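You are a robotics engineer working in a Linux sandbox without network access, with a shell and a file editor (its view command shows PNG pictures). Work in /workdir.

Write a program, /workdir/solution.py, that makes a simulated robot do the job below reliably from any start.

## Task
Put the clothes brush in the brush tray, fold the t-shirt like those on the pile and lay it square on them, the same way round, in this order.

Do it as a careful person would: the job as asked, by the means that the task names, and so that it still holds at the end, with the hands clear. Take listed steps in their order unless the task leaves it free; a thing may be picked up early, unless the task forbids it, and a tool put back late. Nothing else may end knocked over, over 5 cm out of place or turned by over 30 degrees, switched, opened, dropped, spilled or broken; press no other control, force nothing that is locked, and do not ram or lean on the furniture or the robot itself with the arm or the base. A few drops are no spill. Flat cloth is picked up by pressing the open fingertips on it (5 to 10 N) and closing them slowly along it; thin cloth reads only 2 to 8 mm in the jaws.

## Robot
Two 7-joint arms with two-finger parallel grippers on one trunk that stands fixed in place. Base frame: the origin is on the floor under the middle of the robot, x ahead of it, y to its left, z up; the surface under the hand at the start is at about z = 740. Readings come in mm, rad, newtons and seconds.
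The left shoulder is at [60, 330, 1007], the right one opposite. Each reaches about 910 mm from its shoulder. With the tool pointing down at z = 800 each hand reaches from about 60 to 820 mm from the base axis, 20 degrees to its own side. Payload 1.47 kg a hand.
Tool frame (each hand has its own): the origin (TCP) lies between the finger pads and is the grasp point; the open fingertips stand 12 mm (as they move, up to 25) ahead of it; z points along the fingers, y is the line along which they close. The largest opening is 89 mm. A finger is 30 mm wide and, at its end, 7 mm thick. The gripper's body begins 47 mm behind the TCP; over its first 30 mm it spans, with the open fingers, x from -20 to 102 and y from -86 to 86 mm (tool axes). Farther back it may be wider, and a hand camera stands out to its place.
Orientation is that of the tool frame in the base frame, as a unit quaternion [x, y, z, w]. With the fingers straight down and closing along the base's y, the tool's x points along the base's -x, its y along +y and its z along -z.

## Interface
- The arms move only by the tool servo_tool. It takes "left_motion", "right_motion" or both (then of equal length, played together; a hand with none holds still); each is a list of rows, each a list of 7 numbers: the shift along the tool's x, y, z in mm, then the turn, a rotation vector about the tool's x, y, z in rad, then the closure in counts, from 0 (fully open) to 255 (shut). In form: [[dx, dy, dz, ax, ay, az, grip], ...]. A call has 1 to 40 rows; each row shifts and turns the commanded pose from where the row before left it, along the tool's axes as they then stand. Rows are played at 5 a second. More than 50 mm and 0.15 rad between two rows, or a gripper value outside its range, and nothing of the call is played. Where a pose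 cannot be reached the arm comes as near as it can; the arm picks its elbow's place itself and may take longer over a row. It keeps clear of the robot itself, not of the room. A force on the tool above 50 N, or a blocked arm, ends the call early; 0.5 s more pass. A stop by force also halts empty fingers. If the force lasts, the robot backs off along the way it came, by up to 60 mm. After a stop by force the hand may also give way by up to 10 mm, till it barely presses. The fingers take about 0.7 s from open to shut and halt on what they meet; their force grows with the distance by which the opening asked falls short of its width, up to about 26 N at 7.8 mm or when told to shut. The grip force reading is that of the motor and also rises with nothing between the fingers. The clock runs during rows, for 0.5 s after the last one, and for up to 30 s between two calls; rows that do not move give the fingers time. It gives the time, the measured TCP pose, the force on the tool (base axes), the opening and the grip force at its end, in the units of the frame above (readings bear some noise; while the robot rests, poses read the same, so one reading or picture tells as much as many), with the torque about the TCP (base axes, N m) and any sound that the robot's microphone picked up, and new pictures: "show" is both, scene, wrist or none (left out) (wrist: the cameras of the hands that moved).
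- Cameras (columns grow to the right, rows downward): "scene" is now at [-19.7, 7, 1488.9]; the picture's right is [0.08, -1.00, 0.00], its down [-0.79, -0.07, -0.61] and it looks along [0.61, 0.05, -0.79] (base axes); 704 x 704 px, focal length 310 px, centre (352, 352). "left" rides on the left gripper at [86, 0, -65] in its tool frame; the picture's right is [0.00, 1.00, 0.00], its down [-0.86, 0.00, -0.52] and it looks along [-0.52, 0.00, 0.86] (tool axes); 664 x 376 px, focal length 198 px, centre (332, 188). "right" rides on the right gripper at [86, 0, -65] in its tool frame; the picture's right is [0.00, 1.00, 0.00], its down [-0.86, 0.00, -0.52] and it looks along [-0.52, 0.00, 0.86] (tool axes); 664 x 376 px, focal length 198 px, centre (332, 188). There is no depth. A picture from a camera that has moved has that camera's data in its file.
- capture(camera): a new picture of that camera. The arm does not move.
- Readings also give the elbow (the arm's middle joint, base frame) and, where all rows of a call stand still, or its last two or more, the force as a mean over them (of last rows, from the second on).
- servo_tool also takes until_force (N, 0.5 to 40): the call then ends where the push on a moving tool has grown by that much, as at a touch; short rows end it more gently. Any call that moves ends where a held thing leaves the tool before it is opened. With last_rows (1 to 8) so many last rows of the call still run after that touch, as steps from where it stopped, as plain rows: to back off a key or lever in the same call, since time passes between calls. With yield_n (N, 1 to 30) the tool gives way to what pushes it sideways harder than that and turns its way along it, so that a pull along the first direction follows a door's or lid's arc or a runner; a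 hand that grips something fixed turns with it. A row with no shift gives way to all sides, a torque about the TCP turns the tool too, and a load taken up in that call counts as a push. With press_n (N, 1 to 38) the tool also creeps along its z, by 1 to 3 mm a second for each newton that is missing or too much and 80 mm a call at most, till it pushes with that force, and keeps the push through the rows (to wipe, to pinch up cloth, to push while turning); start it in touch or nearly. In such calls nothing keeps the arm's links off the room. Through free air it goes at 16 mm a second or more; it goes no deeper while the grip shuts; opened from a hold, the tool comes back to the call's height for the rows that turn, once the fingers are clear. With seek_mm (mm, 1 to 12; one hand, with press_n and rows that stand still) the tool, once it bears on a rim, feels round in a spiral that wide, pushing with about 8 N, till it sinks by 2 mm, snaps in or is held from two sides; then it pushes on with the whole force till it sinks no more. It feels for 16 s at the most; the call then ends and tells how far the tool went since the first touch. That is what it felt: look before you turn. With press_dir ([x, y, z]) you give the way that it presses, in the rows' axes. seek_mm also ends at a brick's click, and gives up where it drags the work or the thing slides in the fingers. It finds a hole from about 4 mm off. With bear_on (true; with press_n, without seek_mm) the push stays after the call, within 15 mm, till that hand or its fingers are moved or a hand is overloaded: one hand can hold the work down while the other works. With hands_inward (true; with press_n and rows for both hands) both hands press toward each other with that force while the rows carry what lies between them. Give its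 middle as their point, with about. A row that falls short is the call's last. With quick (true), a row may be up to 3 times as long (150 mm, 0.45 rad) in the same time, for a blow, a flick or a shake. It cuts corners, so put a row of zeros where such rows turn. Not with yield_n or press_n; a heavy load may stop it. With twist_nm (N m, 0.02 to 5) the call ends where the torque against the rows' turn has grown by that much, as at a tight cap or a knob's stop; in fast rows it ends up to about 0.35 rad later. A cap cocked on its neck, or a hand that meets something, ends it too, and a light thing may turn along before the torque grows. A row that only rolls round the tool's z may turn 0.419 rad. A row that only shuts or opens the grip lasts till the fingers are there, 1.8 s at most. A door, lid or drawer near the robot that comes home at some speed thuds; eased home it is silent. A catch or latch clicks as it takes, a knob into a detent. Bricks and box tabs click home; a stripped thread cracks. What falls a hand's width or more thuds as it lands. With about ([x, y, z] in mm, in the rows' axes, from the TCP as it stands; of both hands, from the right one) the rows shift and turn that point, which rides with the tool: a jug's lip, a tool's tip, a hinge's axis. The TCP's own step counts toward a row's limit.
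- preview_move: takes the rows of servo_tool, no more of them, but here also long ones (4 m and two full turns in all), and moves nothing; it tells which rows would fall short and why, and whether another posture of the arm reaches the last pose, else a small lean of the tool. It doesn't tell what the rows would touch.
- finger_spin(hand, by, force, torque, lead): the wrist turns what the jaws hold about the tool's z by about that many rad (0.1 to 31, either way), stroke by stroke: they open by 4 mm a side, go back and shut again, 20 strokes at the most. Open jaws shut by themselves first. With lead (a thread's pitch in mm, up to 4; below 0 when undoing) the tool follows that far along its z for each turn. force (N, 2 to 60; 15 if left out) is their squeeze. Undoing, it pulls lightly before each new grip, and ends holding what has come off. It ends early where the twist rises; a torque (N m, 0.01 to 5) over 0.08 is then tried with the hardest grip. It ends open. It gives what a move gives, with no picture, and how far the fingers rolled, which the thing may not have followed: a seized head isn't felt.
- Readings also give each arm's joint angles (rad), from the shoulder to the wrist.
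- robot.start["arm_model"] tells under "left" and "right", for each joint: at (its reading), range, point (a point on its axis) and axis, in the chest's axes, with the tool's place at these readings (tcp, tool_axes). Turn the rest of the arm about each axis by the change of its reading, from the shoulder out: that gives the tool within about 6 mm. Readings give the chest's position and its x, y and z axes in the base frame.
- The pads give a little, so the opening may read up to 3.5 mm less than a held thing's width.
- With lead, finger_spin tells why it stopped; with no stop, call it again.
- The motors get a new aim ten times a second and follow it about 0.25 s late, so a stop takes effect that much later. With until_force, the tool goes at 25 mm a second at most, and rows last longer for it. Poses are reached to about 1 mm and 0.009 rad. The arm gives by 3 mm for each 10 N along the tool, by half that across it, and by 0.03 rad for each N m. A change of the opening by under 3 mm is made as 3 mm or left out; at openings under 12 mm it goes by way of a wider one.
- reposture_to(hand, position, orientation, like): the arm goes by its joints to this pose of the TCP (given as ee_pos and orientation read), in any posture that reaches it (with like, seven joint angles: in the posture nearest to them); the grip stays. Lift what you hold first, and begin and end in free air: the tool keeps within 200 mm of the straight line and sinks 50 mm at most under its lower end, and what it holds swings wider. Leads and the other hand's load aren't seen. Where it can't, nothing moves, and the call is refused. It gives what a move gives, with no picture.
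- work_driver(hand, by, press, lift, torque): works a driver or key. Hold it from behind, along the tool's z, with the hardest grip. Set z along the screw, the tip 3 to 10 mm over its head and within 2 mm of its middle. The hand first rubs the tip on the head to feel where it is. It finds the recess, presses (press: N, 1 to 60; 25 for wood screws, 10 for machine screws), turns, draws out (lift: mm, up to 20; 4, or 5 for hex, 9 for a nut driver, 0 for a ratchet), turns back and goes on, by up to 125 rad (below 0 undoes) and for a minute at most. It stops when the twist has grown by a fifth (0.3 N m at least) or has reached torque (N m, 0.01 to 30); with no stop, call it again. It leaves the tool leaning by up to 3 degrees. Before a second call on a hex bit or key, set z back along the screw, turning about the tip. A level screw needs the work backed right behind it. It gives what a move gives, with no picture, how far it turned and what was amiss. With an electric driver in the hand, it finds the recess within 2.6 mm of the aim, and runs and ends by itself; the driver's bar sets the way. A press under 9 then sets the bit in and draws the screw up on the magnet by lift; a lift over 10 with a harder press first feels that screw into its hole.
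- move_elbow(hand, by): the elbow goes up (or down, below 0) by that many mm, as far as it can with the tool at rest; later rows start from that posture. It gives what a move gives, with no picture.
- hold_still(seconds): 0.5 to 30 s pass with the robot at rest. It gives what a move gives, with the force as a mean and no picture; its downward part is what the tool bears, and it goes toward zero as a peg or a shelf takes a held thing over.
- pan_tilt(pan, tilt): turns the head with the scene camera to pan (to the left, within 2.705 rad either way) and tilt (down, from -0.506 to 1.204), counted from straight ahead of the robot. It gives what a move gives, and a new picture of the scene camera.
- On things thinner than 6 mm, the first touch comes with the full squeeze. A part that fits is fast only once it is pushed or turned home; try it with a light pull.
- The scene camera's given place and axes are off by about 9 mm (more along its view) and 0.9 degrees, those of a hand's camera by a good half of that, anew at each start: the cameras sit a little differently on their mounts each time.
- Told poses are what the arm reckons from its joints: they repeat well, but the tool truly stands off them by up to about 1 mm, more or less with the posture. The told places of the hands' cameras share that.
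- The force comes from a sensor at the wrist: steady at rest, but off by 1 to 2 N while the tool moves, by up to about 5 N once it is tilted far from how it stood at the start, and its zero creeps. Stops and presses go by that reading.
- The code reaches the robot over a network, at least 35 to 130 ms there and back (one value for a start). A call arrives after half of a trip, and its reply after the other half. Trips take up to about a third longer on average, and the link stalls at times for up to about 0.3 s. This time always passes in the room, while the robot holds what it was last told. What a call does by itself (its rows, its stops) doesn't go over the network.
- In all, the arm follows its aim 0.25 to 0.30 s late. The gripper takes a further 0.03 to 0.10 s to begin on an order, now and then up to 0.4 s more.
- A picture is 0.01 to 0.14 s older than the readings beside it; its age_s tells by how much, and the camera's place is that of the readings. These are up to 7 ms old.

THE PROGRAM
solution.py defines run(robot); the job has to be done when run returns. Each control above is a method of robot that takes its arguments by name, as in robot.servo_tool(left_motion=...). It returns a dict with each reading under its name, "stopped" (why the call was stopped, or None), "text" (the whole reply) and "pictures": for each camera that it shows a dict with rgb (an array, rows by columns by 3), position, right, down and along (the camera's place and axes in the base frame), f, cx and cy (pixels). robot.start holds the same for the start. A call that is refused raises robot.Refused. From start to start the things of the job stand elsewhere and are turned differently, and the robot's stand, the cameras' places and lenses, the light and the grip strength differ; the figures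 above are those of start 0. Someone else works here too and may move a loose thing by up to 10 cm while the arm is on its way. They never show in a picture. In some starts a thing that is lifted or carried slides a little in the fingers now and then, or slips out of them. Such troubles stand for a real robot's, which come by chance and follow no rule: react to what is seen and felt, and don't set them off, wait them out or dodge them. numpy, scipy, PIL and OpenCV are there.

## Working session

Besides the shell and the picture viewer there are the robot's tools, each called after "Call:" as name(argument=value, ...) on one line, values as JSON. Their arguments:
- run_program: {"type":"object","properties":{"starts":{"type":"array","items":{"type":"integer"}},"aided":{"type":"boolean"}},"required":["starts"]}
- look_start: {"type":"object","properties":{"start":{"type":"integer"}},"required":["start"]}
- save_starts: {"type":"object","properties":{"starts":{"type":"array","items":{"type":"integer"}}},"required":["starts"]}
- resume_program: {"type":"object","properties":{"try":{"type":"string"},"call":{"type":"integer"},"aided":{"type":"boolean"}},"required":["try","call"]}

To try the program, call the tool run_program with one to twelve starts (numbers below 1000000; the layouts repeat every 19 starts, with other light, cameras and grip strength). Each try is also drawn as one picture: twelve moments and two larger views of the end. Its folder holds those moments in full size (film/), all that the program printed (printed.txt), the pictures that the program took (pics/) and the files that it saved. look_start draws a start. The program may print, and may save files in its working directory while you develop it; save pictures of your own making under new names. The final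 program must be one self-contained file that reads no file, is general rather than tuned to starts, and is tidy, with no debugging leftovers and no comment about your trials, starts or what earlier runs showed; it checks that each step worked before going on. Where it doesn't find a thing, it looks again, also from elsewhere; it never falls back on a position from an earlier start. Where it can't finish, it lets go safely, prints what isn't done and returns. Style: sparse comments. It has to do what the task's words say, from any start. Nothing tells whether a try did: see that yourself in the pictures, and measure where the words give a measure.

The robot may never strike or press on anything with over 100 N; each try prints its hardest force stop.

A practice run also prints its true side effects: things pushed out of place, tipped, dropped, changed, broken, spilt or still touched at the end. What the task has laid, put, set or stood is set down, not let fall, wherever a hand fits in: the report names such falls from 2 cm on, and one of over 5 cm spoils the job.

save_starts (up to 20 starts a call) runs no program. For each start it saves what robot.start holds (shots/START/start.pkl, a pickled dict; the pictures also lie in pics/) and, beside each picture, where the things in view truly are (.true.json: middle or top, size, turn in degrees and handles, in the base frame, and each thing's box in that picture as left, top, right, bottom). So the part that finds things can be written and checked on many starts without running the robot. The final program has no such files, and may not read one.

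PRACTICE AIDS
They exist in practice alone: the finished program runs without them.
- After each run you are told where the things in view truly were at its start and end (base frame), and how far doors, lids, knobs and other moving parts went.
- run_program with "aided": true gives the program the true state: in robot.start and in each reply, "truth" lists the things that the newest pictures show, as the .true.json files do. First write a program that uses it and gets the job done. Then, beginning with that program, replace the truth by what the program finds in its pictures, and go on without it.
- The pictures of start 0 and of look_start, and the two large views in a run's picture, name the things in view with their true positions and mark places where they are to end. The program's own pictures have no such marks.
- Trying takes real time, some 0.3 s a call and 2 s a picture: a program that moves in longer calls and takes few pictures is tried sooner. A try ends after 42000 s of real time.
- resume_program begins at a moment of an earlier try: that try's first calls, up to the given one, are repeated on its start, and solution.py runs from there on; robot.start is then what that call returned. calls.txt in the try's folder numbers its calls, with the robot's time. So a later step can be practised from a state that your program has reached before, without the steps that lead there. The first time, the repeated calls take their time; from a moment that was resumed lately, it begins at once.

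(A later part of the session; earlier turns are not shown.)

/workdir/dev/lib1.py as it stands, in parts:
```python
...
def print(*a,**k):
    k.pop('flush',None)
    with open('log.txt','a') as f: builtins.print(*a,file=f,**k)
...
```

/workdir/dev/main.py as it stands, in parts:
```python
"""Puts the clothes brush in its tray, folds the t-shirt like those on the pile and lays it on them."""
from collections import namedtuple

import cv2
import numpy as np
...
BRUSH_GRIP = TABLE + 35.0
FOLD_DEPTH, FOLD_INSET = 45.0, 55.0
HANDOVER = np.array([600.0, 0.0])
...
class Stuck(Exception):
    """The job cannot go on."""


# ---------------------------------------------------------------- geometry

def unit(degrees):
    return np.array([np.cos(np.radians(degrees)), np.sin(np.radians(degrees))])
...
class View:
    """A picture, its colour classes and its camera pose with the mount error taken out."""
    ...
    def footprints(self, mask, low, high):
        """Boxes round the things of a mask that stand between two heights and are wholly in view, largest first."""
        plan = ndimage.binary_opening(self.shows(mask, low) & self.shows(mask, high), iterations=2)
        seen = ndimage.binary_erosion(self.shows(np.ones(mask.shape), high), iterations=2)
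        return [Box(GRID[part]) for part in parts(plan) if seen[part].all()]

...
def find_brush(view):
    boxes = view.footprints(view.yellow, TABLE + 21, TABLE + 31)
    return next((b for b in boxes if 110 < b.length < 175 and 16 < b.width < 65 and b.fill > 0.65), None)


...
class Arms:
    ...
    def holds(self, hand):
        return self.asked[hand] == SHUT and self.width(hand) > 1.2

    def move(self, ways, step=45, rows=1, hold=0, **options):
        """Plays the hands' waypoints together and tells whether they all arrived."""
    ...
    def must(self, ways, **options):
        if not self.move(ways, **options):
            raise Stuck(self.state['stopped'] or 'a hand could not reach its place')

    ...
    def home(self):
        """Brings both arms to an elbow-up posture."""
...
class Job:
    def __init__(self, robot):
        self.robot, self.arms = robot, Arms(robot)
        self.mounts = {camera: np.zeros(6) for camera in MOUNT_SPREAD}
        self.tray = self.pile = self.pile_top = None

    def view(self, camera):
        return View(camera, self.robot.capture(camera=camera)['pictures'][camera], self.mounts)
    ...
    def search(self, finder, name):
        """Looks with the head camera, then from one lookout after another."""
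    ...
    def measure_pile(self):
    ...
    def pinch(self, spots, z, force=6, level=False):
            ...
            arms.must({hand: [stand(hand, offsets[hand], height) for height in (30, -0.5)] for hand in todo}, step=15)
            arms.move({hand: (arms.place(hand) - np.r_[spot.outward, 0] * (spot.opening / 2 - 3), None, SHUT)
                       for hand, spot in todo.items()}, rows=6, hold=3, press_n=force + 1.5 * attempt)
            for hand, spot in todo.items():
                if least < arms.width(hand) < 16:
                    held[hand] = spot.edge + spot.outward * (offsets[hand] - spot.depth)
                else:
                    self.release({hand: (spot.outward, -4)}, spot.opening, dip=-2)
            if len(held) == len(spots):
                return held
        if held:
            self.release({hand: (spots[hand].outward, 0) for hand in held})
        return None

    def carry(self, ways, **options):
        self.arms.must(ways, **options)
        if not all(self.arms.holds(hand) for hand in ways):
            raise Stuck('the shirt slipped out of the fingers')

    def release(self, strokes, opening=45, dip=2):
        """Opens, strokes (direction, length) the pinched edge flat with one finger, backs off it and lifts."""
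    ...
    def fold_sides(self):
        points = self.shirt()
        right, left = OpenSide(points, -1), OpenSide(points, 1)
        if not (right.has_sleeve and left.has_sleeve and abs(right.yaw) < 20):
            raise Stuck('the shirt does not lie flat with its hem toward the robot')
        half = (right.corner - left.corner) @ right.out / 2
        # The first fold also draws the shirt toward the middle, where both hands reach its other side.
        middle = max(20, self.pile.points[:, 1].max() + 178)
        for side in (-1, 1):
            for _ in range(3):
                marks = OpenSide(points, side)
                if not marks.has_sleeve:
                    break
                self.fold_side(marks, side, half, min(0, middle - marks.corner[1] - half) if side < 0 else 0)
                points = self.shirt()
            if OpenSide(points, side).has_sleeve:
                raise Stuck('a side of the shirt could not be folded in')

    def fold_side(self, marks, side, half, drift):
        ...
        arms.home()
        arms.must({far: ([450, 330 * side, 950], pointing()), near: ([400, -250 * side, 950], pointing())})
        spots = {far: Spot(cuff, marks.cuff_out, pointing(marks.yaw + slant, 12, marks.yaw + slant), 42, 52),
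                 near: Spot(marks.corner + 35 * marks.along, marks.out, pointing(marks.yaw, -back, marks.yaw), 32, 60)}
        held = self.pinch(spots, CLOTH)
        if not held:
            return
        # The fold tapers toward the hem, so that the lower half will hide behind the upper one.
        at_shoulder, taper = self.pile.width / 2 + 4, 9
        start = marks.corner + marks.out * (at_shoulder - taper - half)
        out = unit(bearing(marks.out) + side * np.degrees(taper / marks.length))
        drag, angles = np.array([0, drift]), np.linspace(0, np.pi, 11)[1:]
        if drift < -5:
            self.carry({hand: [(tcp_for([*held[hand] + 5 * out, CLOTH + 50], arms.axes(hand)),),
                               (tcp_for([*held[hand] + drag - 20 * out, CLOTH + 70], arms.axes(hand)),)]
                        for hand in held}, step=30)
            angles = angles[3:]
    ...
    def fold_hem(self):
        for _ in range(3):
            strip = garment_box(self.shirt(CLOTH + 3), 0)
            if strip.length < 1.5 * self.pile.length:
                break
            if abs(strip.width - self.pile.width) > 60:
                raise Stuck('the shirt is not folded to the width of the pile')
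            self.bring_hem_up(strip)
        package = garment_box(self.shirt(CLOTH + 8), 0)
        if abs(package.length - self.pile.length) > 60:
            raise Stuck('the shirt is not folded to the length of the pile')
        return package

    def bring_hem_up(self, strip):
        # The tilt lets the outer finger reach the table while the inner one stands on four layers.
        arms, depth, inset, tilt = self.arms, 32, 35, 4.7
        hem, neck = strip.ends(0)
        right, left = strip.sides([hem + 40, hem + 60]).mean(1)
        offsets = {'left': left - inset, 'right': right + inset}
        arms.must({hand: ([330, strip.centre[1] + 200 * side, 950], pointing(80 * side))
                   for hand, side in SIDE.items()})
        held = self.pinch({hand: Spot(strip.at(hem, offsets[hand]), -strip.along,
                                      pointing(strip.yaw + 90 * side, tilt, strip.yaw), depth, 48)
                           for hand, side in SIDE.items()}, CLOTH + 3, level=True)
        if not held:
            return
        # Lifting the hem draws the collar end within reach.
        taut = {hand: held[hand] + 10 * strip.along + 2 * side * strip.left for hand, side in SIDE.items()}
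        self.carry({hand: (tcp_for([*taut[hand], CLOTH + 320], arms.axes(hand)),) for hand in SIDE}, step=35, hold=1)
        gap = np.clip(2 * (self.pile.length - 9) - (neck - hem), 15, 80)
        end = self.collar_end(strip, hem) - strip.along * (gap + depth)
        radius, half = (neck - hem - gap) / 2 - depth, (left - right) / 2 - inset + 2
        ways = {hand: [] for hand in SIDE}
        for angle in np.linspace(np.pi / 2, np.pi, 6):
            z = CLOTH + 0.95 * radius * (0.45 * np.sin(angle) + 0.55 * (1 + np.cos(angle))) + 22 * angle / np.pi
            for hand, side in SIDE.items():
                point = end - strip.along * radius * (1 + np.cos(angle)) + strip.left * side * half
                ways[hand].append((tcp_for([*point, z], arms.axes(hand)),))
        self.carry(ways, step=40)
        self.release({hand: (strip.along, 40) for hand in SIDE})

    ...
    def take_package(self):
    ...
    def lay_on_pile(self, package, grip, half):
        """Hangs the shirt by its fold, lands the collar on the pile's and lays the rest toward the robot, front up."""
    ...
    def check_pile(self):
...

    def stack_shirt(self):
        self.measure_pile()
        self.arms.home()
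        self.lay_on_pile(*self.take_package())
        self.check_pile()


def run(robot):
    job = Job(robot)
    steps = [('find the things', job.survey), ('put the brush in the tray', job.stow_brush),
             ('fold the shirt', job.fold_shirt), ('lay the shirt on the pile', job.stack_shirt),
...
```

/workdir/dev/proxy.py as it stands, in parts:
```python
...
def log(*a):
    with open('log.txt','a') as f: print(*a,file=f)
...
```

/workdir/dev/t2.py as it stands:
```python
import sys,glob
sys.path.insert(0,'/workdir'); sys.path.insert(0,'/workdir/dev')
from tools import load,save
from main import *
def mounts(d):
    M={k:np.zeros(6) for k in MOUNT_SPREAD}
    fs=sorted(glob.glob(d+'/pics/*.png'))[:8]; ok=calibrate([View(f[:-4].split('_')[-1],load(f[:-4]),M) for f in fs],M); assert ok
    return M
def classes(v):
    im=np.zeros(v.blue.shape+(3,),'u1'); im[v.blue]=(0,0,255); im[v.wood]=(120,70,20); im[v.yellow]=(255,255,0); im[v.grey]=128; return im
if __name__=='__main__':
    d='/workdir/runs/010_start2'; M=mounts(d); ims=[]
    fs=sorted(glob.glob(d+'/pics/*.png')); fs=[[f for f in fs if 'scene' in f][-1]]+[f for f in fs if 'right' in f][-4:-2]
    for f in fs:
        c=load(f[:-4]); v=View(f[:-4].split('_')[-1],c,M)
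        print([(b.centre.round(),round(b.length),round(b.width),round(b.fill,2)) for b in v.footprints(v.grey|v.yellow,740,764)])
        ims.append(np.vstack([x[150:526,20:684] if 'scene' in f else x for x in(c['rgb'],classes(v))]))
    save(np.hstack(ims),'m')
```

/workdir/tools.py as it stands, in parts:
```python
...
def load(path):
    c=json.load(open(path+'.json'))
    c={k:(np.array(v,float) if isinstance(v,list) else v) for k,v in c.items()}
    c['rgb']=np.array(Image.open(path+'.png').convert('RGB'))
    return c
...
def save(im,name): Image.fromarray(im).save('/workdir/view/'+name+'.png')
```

View /workdir/view/m.png

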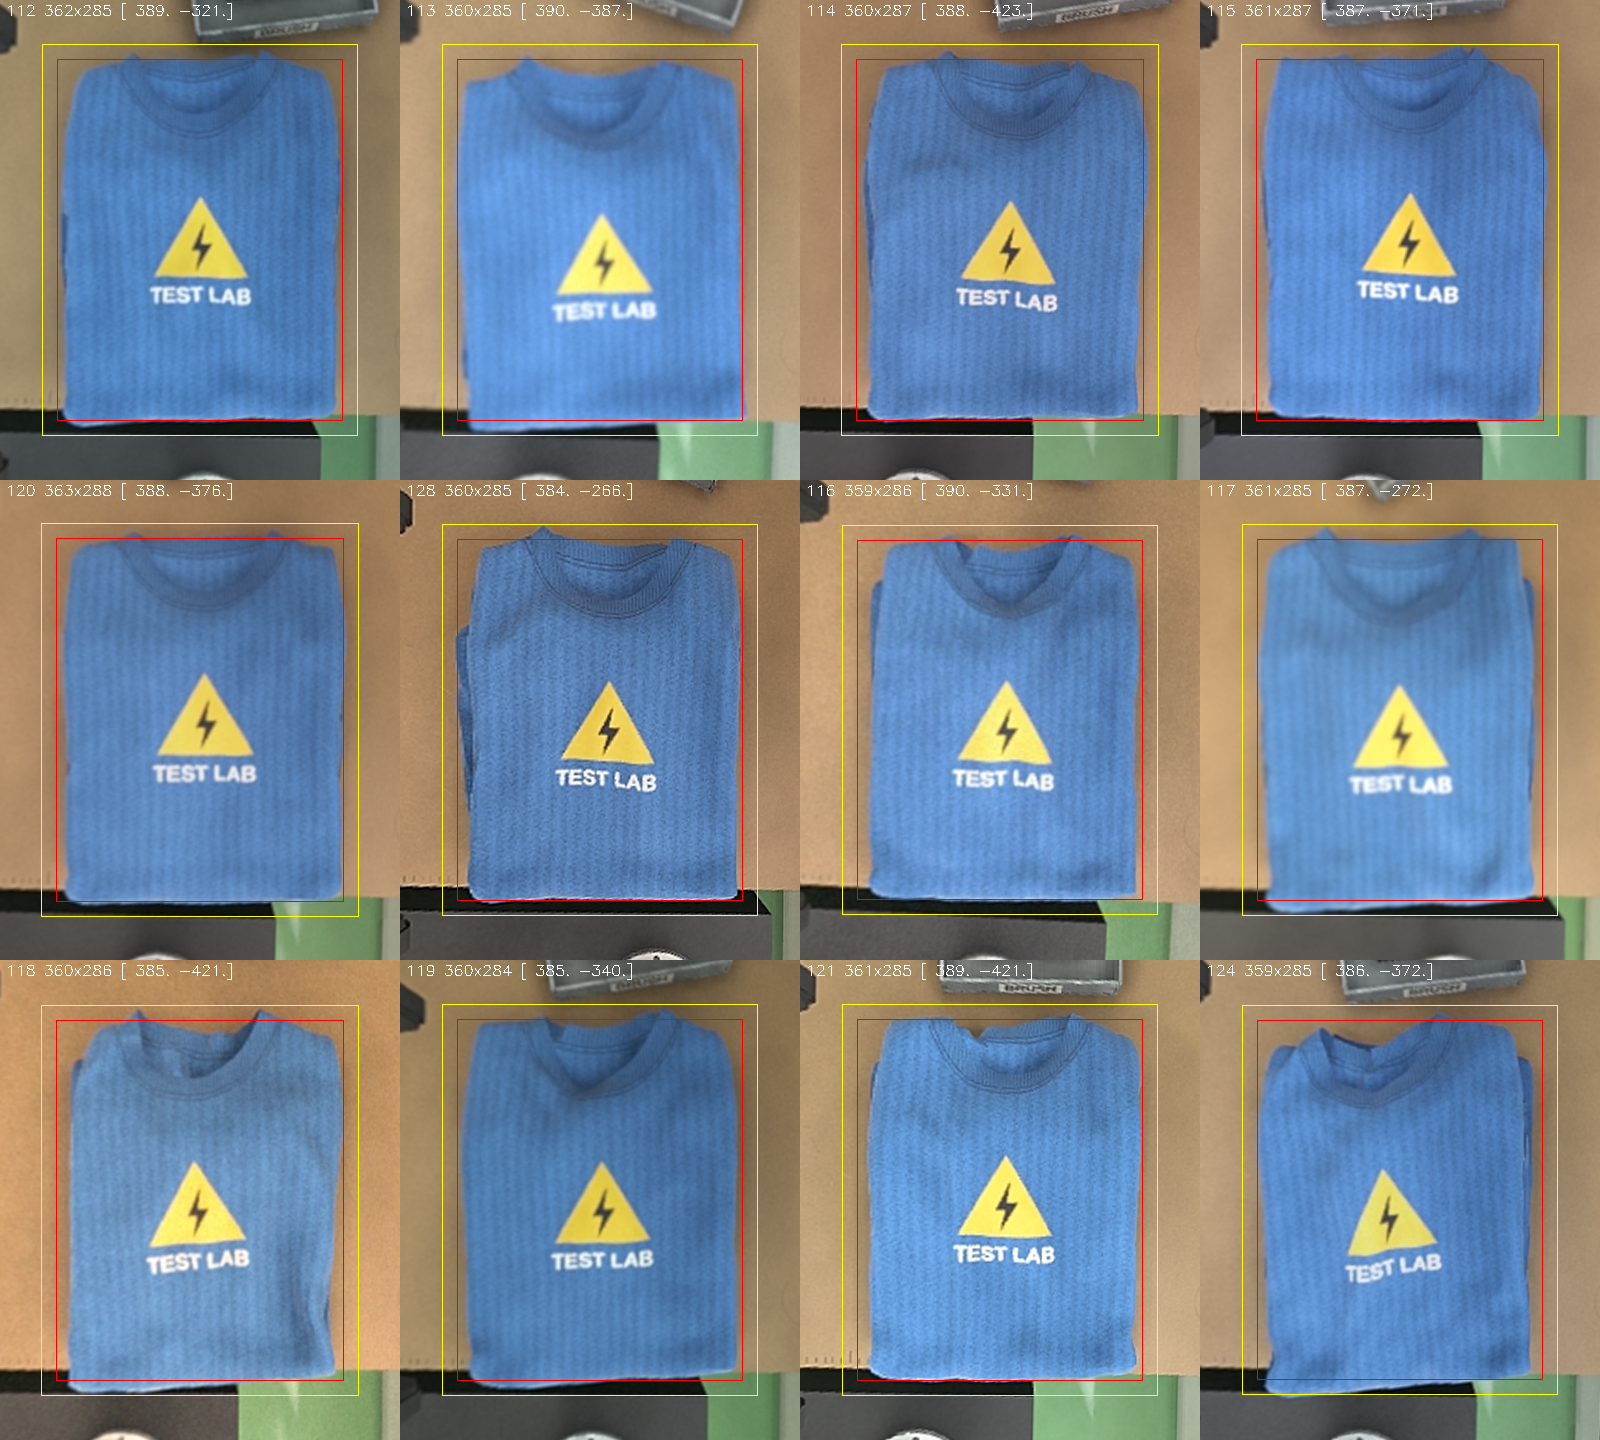

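```bash
cd /workdir/dev; cp main.py main018.py; python - <<'E'
s=open('main.py').read()
for a,b in [
("= 45.0, 55.0","= 47.0, 53.0"),
("32, 35, 4.7","32, 46, 4.7"),
("self.pile.width / 2 + 4, 9","self.pile.width / 2 + 5, 9"),
("from collections import namedtuple\n","from collections import namedtuple\nfrom contextlib import suppress\n"),
('''    """The job cannot go on."""
''','''    """The job cannot go on."""


class Slipped(Exception):
    """A hand lost the cloth; it has been laid back."""
'''),
("""        self.tray = self.pile = self.pile_top = None
""","""        self.tray = self.pile = self.pile_top = None
        self.pinched = {}
"""),
("""            if len(held) == len(spots):
                return held
""","""            if len(held) == len(spots):
                self.pinched = {hand: (arms.place(hand), spot) for hand, spot in spots.items()}
                return held
"""),
("""        self.arms.must(ways, **options)
        if not all(self.arms.holds(hand) for hand in ways):
            raise Stuck('the shirt slipped out of the fingers')
""","""        \"\"\"Moves pinched cloth; if a hand loses it, the other one lays it back where it was taken.\"\"\"
        arms = self.arms
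        arrived = arms.move(ways, **options)
        if not all(arms.holds(hand) for hand in ways):
            arms.must({hand: [(place + [0, 0, 40], spot.axes), (place + [0, 0, 4],)]
                       for hand, (place, spot) in self.pinched.items()}, step=30)
            self.release({hand: (spot.outward, 35) for hand, (_, spot) in self.pinched.items()})
            raise Slipped
        if not arrived:
            raise Stuck(arms.state['stopped'] or 'the shirt could not be carried to its place')
"""),
("""                self.fold_side(marks, side, half, min(0, middle - marks.corner[1] - half) if side < 0 else 0)
""","""                with suppress(Slipped):
                    self.fold_side(marks, side, half, min(0, middle - marks.corner[1] - half) if side < 0 else 0)
"""),
("""            self.bring_hem_up(strip)
""","""            with suppress(Slipped):
                self.bring_hem_up(strip)
"""),
("""    def stack_shirt(self):
        self.measure_pile()
        self.arms.home()
        self.lay_on_pile(*self.take_package())
        self.check_pile()
""","""    def stack_shirt(self):
        for _ in range(3):
            self.measure_pile()
            self.arms.home()
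            with suppress(Slipped):
                self.lay_on_pile(*self.take_package())
                self.check_pile()
                return
        raise Stuck('the folded shirt kept slipping out of the fingers')
""")]:
    assert s.count(a)==1,a; s=s.replace(a,b)
open('main.py','w').write(s)
E
awk 'length>120{print FNR": "length}' main.py; sed -n '/def take_package/,/def lay_on_pile/p' main.py; python -m pyflakes main.py 2>&1 | head
python - <<'E'
import glob,re,json,os,numpy as np
for d in sorted(glob.glob('/workdir/runs/01[2-8]_start*')):
    s=int(d.split('start')[1]); th={t['name']:t for t in json.load(open(f'/workdir/shots/{s}/pics/000_scene.true.json'))['things']}
    L=open(d+'/log.txt').read(); b=[x for x in L.split('\n#') if 'servo_tool  take_brush' in x]
    p=[eval(re.search(r'p=(\[[^\]]*\])',x).group(1)) for x in b]; p=[q for q in p if q[2]<790][0]
    off=np.linalg.norm(np.array(p[:2])-th['clothes brush']['centre'][:2]); n=L.count('the held thing left')
    if off>8 or n: print(os.path.basename(d),round(off),n,[x.split('\n')[0].split('servo_tool')[1][:30] for x in L.split('\n#') if 'the held thing left' in x])
E
```

```text
    def take_package(self):
        for _ in range(3):
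            package = self.measure_package()
            outward, half = package.yaw - 180, package.width / 2 - FOLD_INSET
            fold = np.mean([package.ends(side * half)[0] for side in (1, -1)])
            self.arms.must({'left': ([*package.at(fold, -half - 70), 900], pointing(outward - 80)),
                            'right': ([*package.at(fold, half + 50), 900], pointing(outward - 80))})
            held = self.pinch({hand: Spot(package.at(fold, -side * half), -package.along, across_edge(outward),
                                          FOLD_DEPTH, FOLD_DEPTH + 17)
                               for hand, side in SIDE.items()}, CLOTH + 6, force=7, level=True)
            if held:
                return package, (held['left'] + held['right']) / 2, half
        raise Stuck('the folded shirt could not be picked up')

    def lay_on_pile(self, package, grip, half):
python3.13: No module named pyflakes
012_start2 3 1 ['  carry_brush<put_in_tray<stow']
014_start3 1 1 ['  carry_brush<put_in_tray<stow']
016_start103 3 1 ['  carry_brush<put_in_tray<stow']
016_start109 4 1 ['  carry_brush<put_in_tray<stow']
018_start115 3 1 ['  carry_brush<put_in_tray<stow']
```

```bash
cd /workdir; cp dev/main.py solution.py; cp dev/main.py dev/main019.py; python -c "import solution; print(solution.FOLD_DEPTH, solution.FOLD_INSET)"; md5sum solution.py
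```

```text
47.0 53.0
94782a59e23831c43393bc083a4bdcf6  solution.py
```

Call:
run_program(starts=[200,201,202,203,204,205,206,207,208,209,210,211])

```text
start 200: the program ran to its end; ended at 321 s after 149 calls; force stops 0; side effects: none; picture: runs/019_start200/film.png
truly, at the start (base frame, mm): clothes brush middle [487.0, 500.0, 756.0], turned -23.0 degrees; brush tray top [684.0, -395.0, 744.0], turned -82.0 degrees; blue t-shirt middle [565.0, 120.0, 742.0], its own corners (two of the hem, then the upper outer ends) [[198.0, -129.0, 742.0], [198.0, 369.0, 742.0], [748.0, 482.0, 741.0], [747.0, -242.0, 741.0]], the middle of its top edge [878.0, 120.0, 742.0], 100% lying open; folded blue t-shirt middle [391.0, -372.0, 769.0], turned -89.0 degrees; folded blue t-shirt middle [397.0, -368.0, 749.0], turned -91.0 degrees
truly, at the end (base frame, mm): clothes brush middle [684.0, -395.0, 760.0], turned -83.0 degrees; brush tray top [684.0, -395.0, 744.0], turned -82.0 degrees; blue t-shirt middle [379.0, -375.0, 794.0], its own corners (two of the hem, then the upper outer ends) [[491.0, -304.0, 787.0], [491.0, -445.0, 786.0], [445.0, -337.0, 789.0], [474.0, -383.0, 788.0]], the middle of its top edge [575.0, -381.0, 781.0], 30% lying open; folded blue t-shirt middle [391.0, -372.0, 769.0], turned -89.0 degrees; folded blue t-shirt middle [397.0, -368.0, 749.0], turned -91.0 degrees
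Edges beyond those of the pile (collar, fold, left, right): 7, 2, -1, 5 mm
Done: the brush is in the tray and the folded shirt lies on the pile.

start 201: the program ran to its end; ended at 113 s after 118 calls; force stops 0; side effects: none; picture: runs/019_start201/film.png
truly, at the start (base frame, mm): clothes brush middle [540.0, 541.0, 756.0], turned -121.0 degrees; brush tray top [697.0, -428.0, 744.0], turned -75.0 degrees; blue t-shirt middle [565.0, 70.0, 742.0], its own corners (two of the hem, then the upper outer ends) [[198.0, -179.0, 742.0], [198.0, 319.0, 742.0], [748.0, 432.0, 741.0], [747.0, -292.0, 741.0]], the middle of its top edge [878.0, 70.0, 742.0], 100% lying open; folded blue t-shirt middle [391.0, -422.0, 769.0], turned -89.0 degrees; folded blue t-shirt middle [397.0, -418.0, 749.0], turned -91.0 degrees
truly, at the end (base frame, mm): clothes brush middle [547.0, 491.0, 756.0], turned -130.0 degrees; brush tray top [697.0, -428.0, 744.0], turned -75.0 degrees; blue t-shirt middle [565.0, 70.0, 742.0], its own corners (two of the hem, then the upper outer ends) [[198.0, -179.0, 742.0], [198.0, 319.0, 742.0], [748.0, 432.0, 741.0], [747.0, -292.0, 741.0]], the middle of its top edge [878.0, 70.0, 742.0], 100% lying open; folded blue t-shirt middle [391.0, -422.0, 769.0], turned -89.0 degrees; folded blue t-shirt middle [397.0, -418.0, 749.0], turned -91.0 degrees
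Stopped: the brush would not stay in the fingers or in the tray. Not done: put the brush in the tray, fold the shirt, lay the shirt on the pile, see that the brush is still in the tray.

start 202: the program ran to its end; ended at 312 s after 149 calls; force stops 0; side effects: none; picture: runs/019_start202/film.png
truly, at the start (base frame, mm): clothes brush middle [476.0, 477.0, 756.0], turned -1.0 degrees; brush tray top [757.0, -384.0, 744.0], turned -75.0 degrees; blue t-shirt middle [565.0, 170.0, 742.0], its own corners (two of the hem, then the upper outer ends) [[198.0, -79.0, 742.0], [198.0, 419.0, 742.0], [748.0, 532.0, 741.0], [747.0, -192.0, 741.0]], the middle of its top edge [878.0, 170.0, 742.0], 100% lying open; folded blue t-shirt middle [391.0, -322.0, 769.0], turned -89.0 degrees; folded blue t-shirt middle [397.0, -318.0, 749.0], turned -91.0 degrees
truly, at the end (base frame, mm): clothes brush middle [759.0, -383.0, 760.0], turned -75.0 degrees; brush tray top [757.0, -384.0, 744.0], turned -75.0 degrees; blue t-shirt middle [378.0, -327.0, 794.0], its own corners (two of the hem, then the upper outer ends) [[489.0, -252.0, 781.0], [500.0, -399.0, 790.0], [439.0, -297.0, 792.0], [483.0, -314.0, 795.0]], the middle of its top edge [578.0, -324.0, 780.0], 29% lying open; folded blue t-shirt middle [391.0, -322.0, 769.0], turned -89.0 degrees; folded blue t-shirt middle [397.0, -318.0, 749.0], turned -91.0 degrees
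Edges beyond those of the pile (collar, fold, left, right): 9, 7, -5, -0 mm
Done: the brush is in the tray and the folded shirt lies on the pile.

start 203: the program ran to its end; ended at 302 s after 149 calls; force stops 0; side effects: none; picture: runs/019_start203/film.png
truly, at the start (base frame, mm): clothes brush middle [338.0, 502.0, 756.0], turned 176.0 degrees; brush tray top [708.0, -484.0, 744.0], turned -84.0 degrees; blue t-shirt middle [565.0, 70.0, 742.0], its own corners (two of the hem, then the upper outer ends) [[198.0, -179.0, 742.0], [198.0, 319.0, 742.0], [748.0, 432.0, 741.0], [747.0, -292.0, 741.0]], the middle of its top edge [878.0, 70.0, 742.0], 100% lying open; folded blue t-shirt middle [391.0, -422.0, 769.0], turned -89.0 degrees; folded blue t-shirt middle [397.0, -418.0, 749.0], turned -91.0 degrees; brush tray middle [708.0, -484.0, 752.0], turned -84.0 degrees
truly, at the end (base frame, mm): clothes brush middle [709.0, -484.0, 760.0], turned 95.0 degrees; brush tray top [708.0, -484.0, 744.0], turned -84.0 degrees; blue t-shirt middle [379.0, -422.0, 795.0], its own corners (two of the hem, then the upper outer ends) [[510.0, -325.0, 790.0], [492.0, -464.0, 786.0], [444.0, -396.0, 795.0], [495.0, -410.0, 783.0]], the middle of its top edge [577.0, -429.0, 781.0], 30% lying open; folded blue t-shirt middle [391.0, -422.0, 769.0], turned -89.0 degrees; folded blue t-shirt middle [397.0, -418.0, 749.0], turned -91.0 degrees
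Edges beyond those of the pile (collar, fold, left, right): 12, 3, 0, -3 mm
Done: the brush is in the tray and the folded shirt lies on the pile.

start 204: the program ran to its end; ended at 311 s after 149 calls; force stops 0; side effects: none; picture: runs/019_start204/film.png
truly, at the start (base frame, mm): clothes brush middle [353.0, 587.0, 756.0], turned 2.0 degrees; brush tray top [742.0, -323.0, 744.0], turned -114.0 degrees; blue t-shirt middle [565.0, 220.0, 742.0], its own corners (two of the hem, then the upper outer ends) [[198.0, -29.0, 742.0], [198.0, 469.0, 742.0], [748.0, 582.0, 741.0], [747.0, -142.0, 741.0]], the middle of its top edge [878.0, 220.0, 742.0], 100% lying open; folded blue t-shirt middle [388.0, -267.0, 769.0], turned -89.0 degrees; folded blue t-shirt middle [393.0, -264.0, 749.0], turned -92.0 degrees; brush tray middle [742.0, -323.0, 752.0], turned -114.0 degrees
truly, at the end (base frame, mm): clothes brush middle [742.0, -323.0, 760.0], turned -114.0 degrees; brush tray top [742.0, -323.0, 744.0], turned -114.0 degrees; blue t-shirt middle [366.0, -269.0, 795.0], its own corners (two of the hem, then the upper outer ends) [[470.0, -217.0, 786.0], [482.0, -346.0, 790.0], [447.0, -253.0, 794.0], [469.0, -262.0, 796.0]], the middle of its top edge [559.0, -275.0, 781.0], 29% lying open; folded blue t-shirt middle [388.0, -267.0, 769.0], turned -89.0 degrees; folded blue t-shirt middle [393.0, -264.0, 749.0], turned -92.0 degrees
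Edges beyond those of the pile (collar, fold, left, right): 4, 11, -1, -0 mm
Done: the brush is in the tray and the folded shirt lies on the pile.

start 205: the program ran to its end; ended at 333 s after 165 calls; force stops 0; side effects: none; picture: runs/019_start205/film.png
truly, at the start (base frame, mm): clothes brush middle [479.0, 621.0, 756.0], turned -11.0 degrees; brush tray top [695.0, -362.0, 744.0], turned -77.0 degrees; blue t-shirt middle [565.0, 170.0, 742.0], its own corners (two of the hem, then the upper outer ends) [[198.0, -79.0, 742.0], [198.0, 419.0, 742.0], [748.0, 532.0, 741.0], [747.0, -192.0, 741.0]], the middle of its top edge [878.0, 170.0, 742.0], 100% lying open; folded blue t-shirt middle [391.0, -322.0, 769.0], turned -89.0 degrees; folded blue t-shirt middle [397.0, -318.0, 749.0], turned -91.0 degrees
truly, at the end (base frame, mm): clothes brush middle [696.0, -362.0, 760.0], turned -78.0 degrees; brush tray top [695.0, -362.0, 744.0], turned -77.0 degrees; blue t-shirt middle [378.0, -320.0, 795.0], its own corners (two of the hem, then the upper outer ends) [[481.0, -247.0, 791.0], [490.0, -382.0, 791.0], [458.0, -295.0, 790.0], [483.0, -333.0, 800.0]], the middle of its top edge [569.0, -314.0, 782.0], 29% lying open; folded blue t-shirt middle [391.0, -322.0, 769.0], turned -89.0 degrees; folded blue t-shirt middle [397.0, -318.0, 749.0], turned -91.0 degrees
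Edges beyond those of the pile (collar, fold, left, right): 8, 7, 4, -4 mm
Done: the brush is in the tray and the folded shirt lies on the pile.

start 206: the program ran to its end; ended at 314 s after 149 calls; force stops 0; side effects: none; picture: runs/019_start206/film.png
truly, at the start (base frame, mm): clothes brush middle [539.0, 575.0, 756.0], turned 21.0 degrees; brush tray top [721.0, -397.0, 744.0], turned -83.0 degrees; blue t-shirt middle [565.0, 170.0, 742.0], its own corners (two of the hem, then the upper outer ends) [[198.0, -79.0, 742.0], [198.0, 419.0, 742.0], [748.0, 532.0, 741.0], [747.0, -192.0, 741.0]], the middle of its top edge [878.0, 170.0, 742.0], 100% lying open; folded blue t-shirt middle [391.0, -322.0, 769.0], turned -89.0 degrees; folded blue t-shirt middle [397.0, -318.0, 749.0], turned -91.0 degrees
truly, at the end (base frame, mm): clothes brush middle [723.0, -398.0, 760.0], turned -83.0 degrees; brush tray top [721.0, -397.0, 744.0], turned -83.0 degrees; blue t-shirt middle [378.0, -325.0, 796.0], its own corners (two of the hem, then the upper outer ends) [[478.0, -268.0, 782.0], [488.0, -394.0, 793.0], [451.0, -308.0, 787.0], [483.0, -330.0, 800.0]], the middle of its top edge [567.0, -327.0, 782.0], 28% lying open; folded blue t-shirt middle [391.0, -322.0, 769.0], turned -89.0 degrees; folded blue t-shirt middle [397.0, -318.0, 749.0], turned -91.0 degrees
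Edges beyond those of the pile (collar, fold, left, right): 10, 3, -12, -3 mm
Done: the brush is in the tray and the folded shirt lies on the pile.

start 207: the program ran to its end; ended at 324 s after 166 calls; force stops 0; side effects: none; picture: runs/019_start207/film.png
truly, at the start (base frame, mm): clothes brush middle [458.0, 537.0, 756.0], turned 20.0 degrees; brush tray top [685.0, -402.0, 744.0], turned -81.0 degrees; blue t-shirt middle [565.0, 170.0, 742.0], its own corners (two of the hem, then the upper outer ends) [[198.0, -79.0, 742.0], [198.0, 419.0, 742.0], [748.0, 532.0, 741.0], [747.0, -192.0, 741.0]], the middle of its top edge [878.0, 170.0, 742.0], 100% lying open; folded blue t-shirt middle [391.0, -322.0, 769.0], turned -89.0 degrees; folded blue t-shirt middle [397.0, -318.0, 749.0], turned -91.0 degrees
truly, at the end (base frame, mm): clothes brush middle [686.0, -405.0, 760.0], turned -82.0 degrees; brush tray top [685.0, -402.0, 744.0], turned -81.0 degrees; blue t-shirt middle [377.0, -325.0, 794.0], its own corners (two of the hem, then the upper outer ends) [[486.0, -266.0, 785.0], [490.0, -401.0, 791.0], [453.0, -321.0, 788.0], [472.0, -327.0, 795.0]], the middle of its top edge [559.0, -336.0, 781.0], 28% lying open; folded blue t-shirt middle [391.0, -322.0, 769.0], turned -89.0 degrees; folded blue t-shirt middle [397.0, -318.0, 749.0], turned -91.0 degrees
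Edges beyond those of the pile (collar, fold, left, right): 14, 7, -8, 4 mm
Done: the brush is in the tray and the folded shirt lies on the pile.

start 208: the program ran to its end; ended at 309 s after 149 calls; force stops 0; side effects: none; picture: runs/019_start208/film.png
truly, at the start (base frame, mm): clothes brush middle [453.0, 628.0, 756.0], turned -3.0 degrees; brush tray top [717.0, -444.0, 744.0], turned -107.0 degrees; blue t-shirt middle [565.0, 120.0, 742.0], its own corners (two of the hem, then the upper outer ends) [[198.0, -129.0, 742.0], [198.0, 369.0, 742.0], [748.0, 482.0, 741.0], [747.0, -242.0, 741.0]], the middle of its top edge [878.0, 120.0, 742.0], 100% lying open; folded blue t-shirt middle [394.0, -387.0, 769.0], turned -88.0 degrees; folded blue t-shirt middle [398.0, -382.0, 749.0], turned -90.0 degrees
truly, at the end (base frame, mm): clothes brush middle [719.0, -446.0, 760.0], turned -107.0 degrees; brush tray top [717.0, -444.0, 744.0], turned -107.0 degrees; blue t-shirt middle [376.0, -387.0, 795.0], its own corners (two of the hem, then the upper outer ends) [[492.0, -316.0, 785.0], [515.0, -463.0, 785.0], [456.0, -386.0, 785.0], [482.0, -362.0, 793.0]], the middle of its top edge [570.0, -373.0, 781.0], 30% lying open; folded blue t-shirt middle [394.0, -387.0, 769.0], turned -88.0 degrees; folded blue t-shirt middle [398.0, -382.0, 749.0], turned -90.0 degrees
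Edges beyond those of the pile (collar, fold, left, right): 5, 14, 4, 5 mm
Done: the brush is in the tray and the folded shirt lies on the pile.

start 209: the program ran to its end; ended at 316 s after 149 calls; force stops 0; side effects: none; picture: runs/019_start209/film.png
truly, at the start (base frame, mm): clothes brush middle [340.0, 405.0, 756.0], turned -20.0 degrees; brush tray top [703.0, -500.0, 744.0], turned -79.0 degrees; blue t-shirt middle [565.0, 70.0, 742.0], its own corners (two of the hem, then the upper outer ends) [[198.0, -179.0, 742.0], [198.0, 319.0, 742.0], [748.0, 432.0, 741.0], [747.0, -292.0, 741.0]], the middle of its top edge [878.0, 70.0, 742.0], 100% lying open; folded blue t-shirt middle [391.0, -422.0, 769.0], turned -89.0 degrees; folded blue t-shirt middle [397.0, -418.0, 749.0], turned -91.0 degrees
truly, at the end (base frame, mm): clothes brush middle [705.0, -498.0, 760.0], turned -79.0 degrees; brush tray top [703.0, -500.0, 744.0], turned -79.0 degrees; blue t-shirt middle [381.0, -425.0, 793.0], its own corners (two of the hem, then the upper outer ends) [[487.0, -356.0, 790.0], [501.0, -490.0, 791.0], [460.0, -393.0, 785.0], [489.0, -433.0, 795.0]], the middle of its top edge [581.0, -427.0, 777.0], 30% lying open; folded blue t-shirt middle [391.0, -422.0, 769.0], turned -89.0 degrees; folded blue t-shirt middle [397.0, -418.0, 749.0], turned -91.0 degrees
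Edges beyond those of the pile (collar, fold, left, right): 5, 7, -5, -0 mm
Done: the brush is in the tray and the folded shirt lies on the pile.

start 210: the program ran to its end; ended at 334 s after 165 calls; force stops 0; side effects: none; picture: runs/019_start210/film.png
truly, at the start (base frame, mm): clothes brush middle [485.0, 525.0, 756.0], turned 12.0 degrees; brush tray top [700.0, -373.0, 744.0], turned -84.0 degrees; blue t-shirt middle [565.0, 120.0, 742.0], its own corners (two of the hem, then the upper outer ends) [[198.0, -129.0, 742.0], [198.0, 369.0, 742.0], [748.0, 482.0, 741.0], [747.0, -242.0, 741.0]], the middle of its top edge [878.0, 120.0, 742.0], 100% lying open; folded blue t-shirt middle [390.0, -369.0, 769.0], turned -89.0 degrees; folded blue t-shirt middle [396.0, -365.0, 749.0], turned -92.0 degrees
truly, at the end (base frame, mm): clothes brush middle [702.0, -373.0, 760.0], turned -83.0 degrees; brush tray top [700.0, -373.0, 744.0], turned -84.0 degrees; blue t-shirt middle [376.0, -367.0, 793.0], its own corners (two of the hem, then the upper outer ends) [[499.0, -269.0, 789.0], [507.0, -451.0, 790.0], [459.0, -376.0, 791.0], [474.0, -365.0, 791.0]], the middle of its top edge [575.0, -350.0, 781.0], 30% lying open; folded blue t-shirt middle [390.0, -369.0, 769.0], turned -89.0 degrees; folded blue t-shirt middle [396.0, -365.0, 749.0], turned -92.0 degrees
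Edges beyond those of the pile (collar, fold, left, right): 11, 13, 7, -0 mm
Done: the brush is in the tray and the folded shirt lies on the pile.

start 211: the program ran to its end; ended at 300 s after 149 calls; force stops 0; side effects: none; picture: runs/019_start211/film.png
truly, at the start (base frame, mm): clothes brush middle [437.0, 474.0, 756.0], turned 0.0 degrees; brush tray top [742.0, -330.0, 744.0], turned -100.0 degrees; blue t-shirt middle [565.0, 170.0, 742.0], its own corners (two of the hem, then the upper outer ends) [[198.0, -79.0, 742.0], [198.0, 419.0, 742.0], [748.0, 532.0, 741.0], [747.0, -192.0, 741.0]], the middle of its top edge [878.0, 170.0, 742.0], 100% lying open; folded blue t-shirt middle [393.0, -332.0, 769.0], turned -87.0 degrees; folded blue t-shirt middle [397.0, -325.0, 749.0], turned -90.0 degrees
truly, at the end (base frame, mm): clothes brush middle [745.0, -330.0, 760.0], turned -100.0 degrees; brush tray top [742.0, -330.0, 744.0], turned -100.0 degrees; blue t-shirt middle [374.0, -333.0, 793.0], its own corners (two of the hem, then the upper outer ends) [[488.0, -271.0, 795.0], [487.0, -408.0, 800.0], [461.0, -304.0, 792.0], [459.0, -330.0, 795.0]], the middle of its top edge [566.0, -322.0, 781.0], 29% lying open; folded blue t-shirt middle [393.0, -332.0, 769.0], turned -87.0 degrees; folded blue t-shirt middle [397.0, -325.0, 749.0], turned -90.0 degrees
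Edges beyond those of the pile (collar, fold, left, right): 2, 10, -2, -3 mm
Done: the brush is in the tray and the folded shirt lies on the pile.
```

```bash
cd /workdir/runs/019_start201; cut -c1-200 calls.txt | sed -n 1,50p; ls pics | head -40
```

```text
1 3.7 s reposture_to
2 7.4 s reposture_to
3 9.2 s servo_tool
4 9.3 s capture
5 9.3 s capture
6 12.3 s servo_tool
7 12.4 s capture
8 12.5 s capture
9 14.5 s servo_tool
10 14.5 s capture
11 15.9 s servo_tool
12 16.0 s capture
13 16.9 s servo_tool
14 16.9 s capture
15 17.8 s servo_tool
16 19.8 s servo_tool
17 19.9 s capture
18 21.1 s servo_tool
19 21.2 s capture
20 22.2 s servo_tool
21 22.3 s capture
22 23.8 s servo_tool
23 24.8 s servo_tool
24 27.3 s servo_tool
25 27.4 s capture
26 29.1 s servo_tool
27 29.1 s capture
28 30.0 s servo_tool
29 32.2 s servo_tool
30 32.2 s capture
31 33.5 s servo_tool
32 33.5 s capture
33 34.6 s servo_tool
34 34.7 s capture
35 35.9 s servo_tool
36 37.1 s servo_tool
37 39.1 s servo_tool
38 39.1 s capture
39 40.0 s servo_tool
40 40.1 s capture
41 41.0 s servo_tool
42 43.1 s servo_tool
43 43.1 s capture
44 44.4 s servo_tool
45 44.5 s capture
46 45.5 s servo_tool
47 45.6 s capture
48 47.0 s servo_tool
49 48.2 s servo_tool
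50 50.8 s servo_tool
000_left.json
000_left.png
000_right.json
000_right.png
000_scene.json
000_scene.png
005_left.json
005_left.png
006_right.json
006_right.png
008_left.json
008_left.png
009_right.json
009_right.png
012_scene.json
012_scene.png
014_scene.json
014_scene.png
016_scene.json
016_scene.png
019_left.json
019_left.png
021_left.json
021_left.png
024_left.json
024_left.png
029_scene.json
029_scene.png
031_scene.json
031_scene.png
034_left.json
034_left.png
036_left.json
036_left.png
039_left.json
039_left.png
043_scene.json
043_scene.png
045_scene.json
045_scene.png
```

View /workdir/runs/019_start201/film.png

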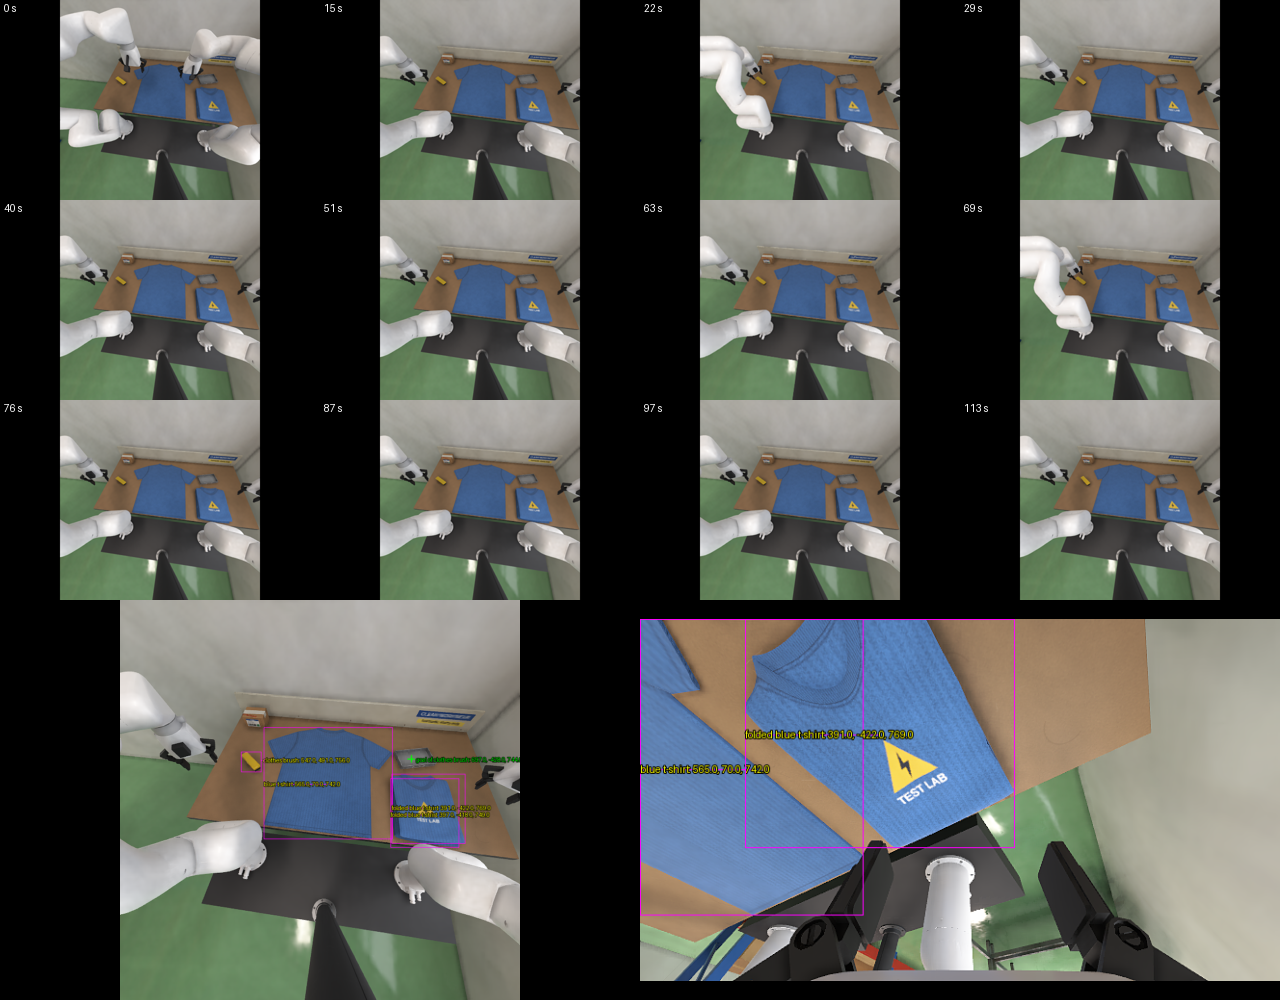

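```bash
cd /workdir/dev; cat > b1.py <<'E'
from t2 import *
d='/workdir/runs/019_start201'; M=mounts(d); ims=[]
for f in sorted(glob.glob(d+'/pics/*.png'))[8:24]:
    cam=f[:-4].split('_')[-1]; c=load(f[:-4]); v=View(cam,c,M)
    print(f[-14:],np.round(c['position']),[(b.centre.round().tolist(),round(b.yaw),round(b.length),round(b.width),round(b.fill,2)) for b in v.footprints(v.yellow,761,771)], bool(find_brush(v)))
    if cam=='left' and len(ims)<4: ims.append(np.hstack([c['rgb'],classes(v)]))
save(np.vstack(ims),'m')
E
python b1.py
```

```text
/014_scene.png [ -32.    9. 1476.] [([537.0, 537.0], 59, 145, 48, np.float64(0.84)), ([345.0, -420.0], 37, 66, 61, np.float64(0.56))] True
/016_scene.png [ -32.    9. 1476.] [([538.0, 538.0], 59, 146, 48, np.float64(0.86)), ([345.0, -421.0], 37, 67, 59, np.float64(0.57))] True
s/019_left.png [584. 610. 966.] [([542.0, 541.0], 59, 139, 44, np.float64(0.9))] True
s/021_left.png [586. 616. 895.] [([548.0, 552.0], 59, 115, 43, np.float64(0.88))] True
s/024_left.png [593. 626. 894.] [([550.0, 554.0], 59, 109, 42, np.float64(0.84))] False
/029_scene.png [ -32.    9. 1476.] [([537.0, 538.0], 60, 146, 48, np.float64(0.84)), ([347.0, -419.0], 34, 69, 61, np.float64(0.53))] True
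/031_scene.png [ -32.    9. 1476.] [([538.0, 538.0], 59, 146, 48, np.float64(0.85)), ([346.0, -421.0], 37, 66, 59, np.float64(0.57))] True
s/034_left.png [583. 610. 965.] [([542.0, 543.0], 58, 137, 44, np.float64(0.92))] True
s/036_left.png [588. 616. 894.] [([548.0, 552.0], 59, 115, 42, np.float64(0.88))] True
s/039_left.png [593. 625. 896.] [([550.0, 556.0], 59, 106, 43, np.float64(0.86))] False
/043_scene.png [ -32.    9. 1476.] [([538.0, 538.0], 59, 146, 48, np.float64(0.85)), ([345.0, -420.0], 37, 66, 61, np.float64(0.56))] True
/045_scene.png [ -32.    9. 1476.] [([538.0, 537.0], 59, 145, 48, np.float64(0.86)), ([345.0, -420.0], 37, 66, 61, np.float64(0.56))] True
s/048_left.png [583. 612. 967.] [([542.0, 542.0], 59, 138, 44, np.float64(0.91))] True
s/050_left.png [585. 615. 896.] [([547.0, 550.0], 59, 119, 43, np.float64(0.85))] True
s/053_left.png [592. 624. 895.] [([550.0, 555.0], 58, 109, 43, np.float64(0.85))] False
/058_scene.png [ -32.    9. 1476.] [([538.0, 538.0], 60, 146, 48, np.float64(0.85)), ([346.0, -419.0], 34, 66, 61, np.float64(0.56))] True
```

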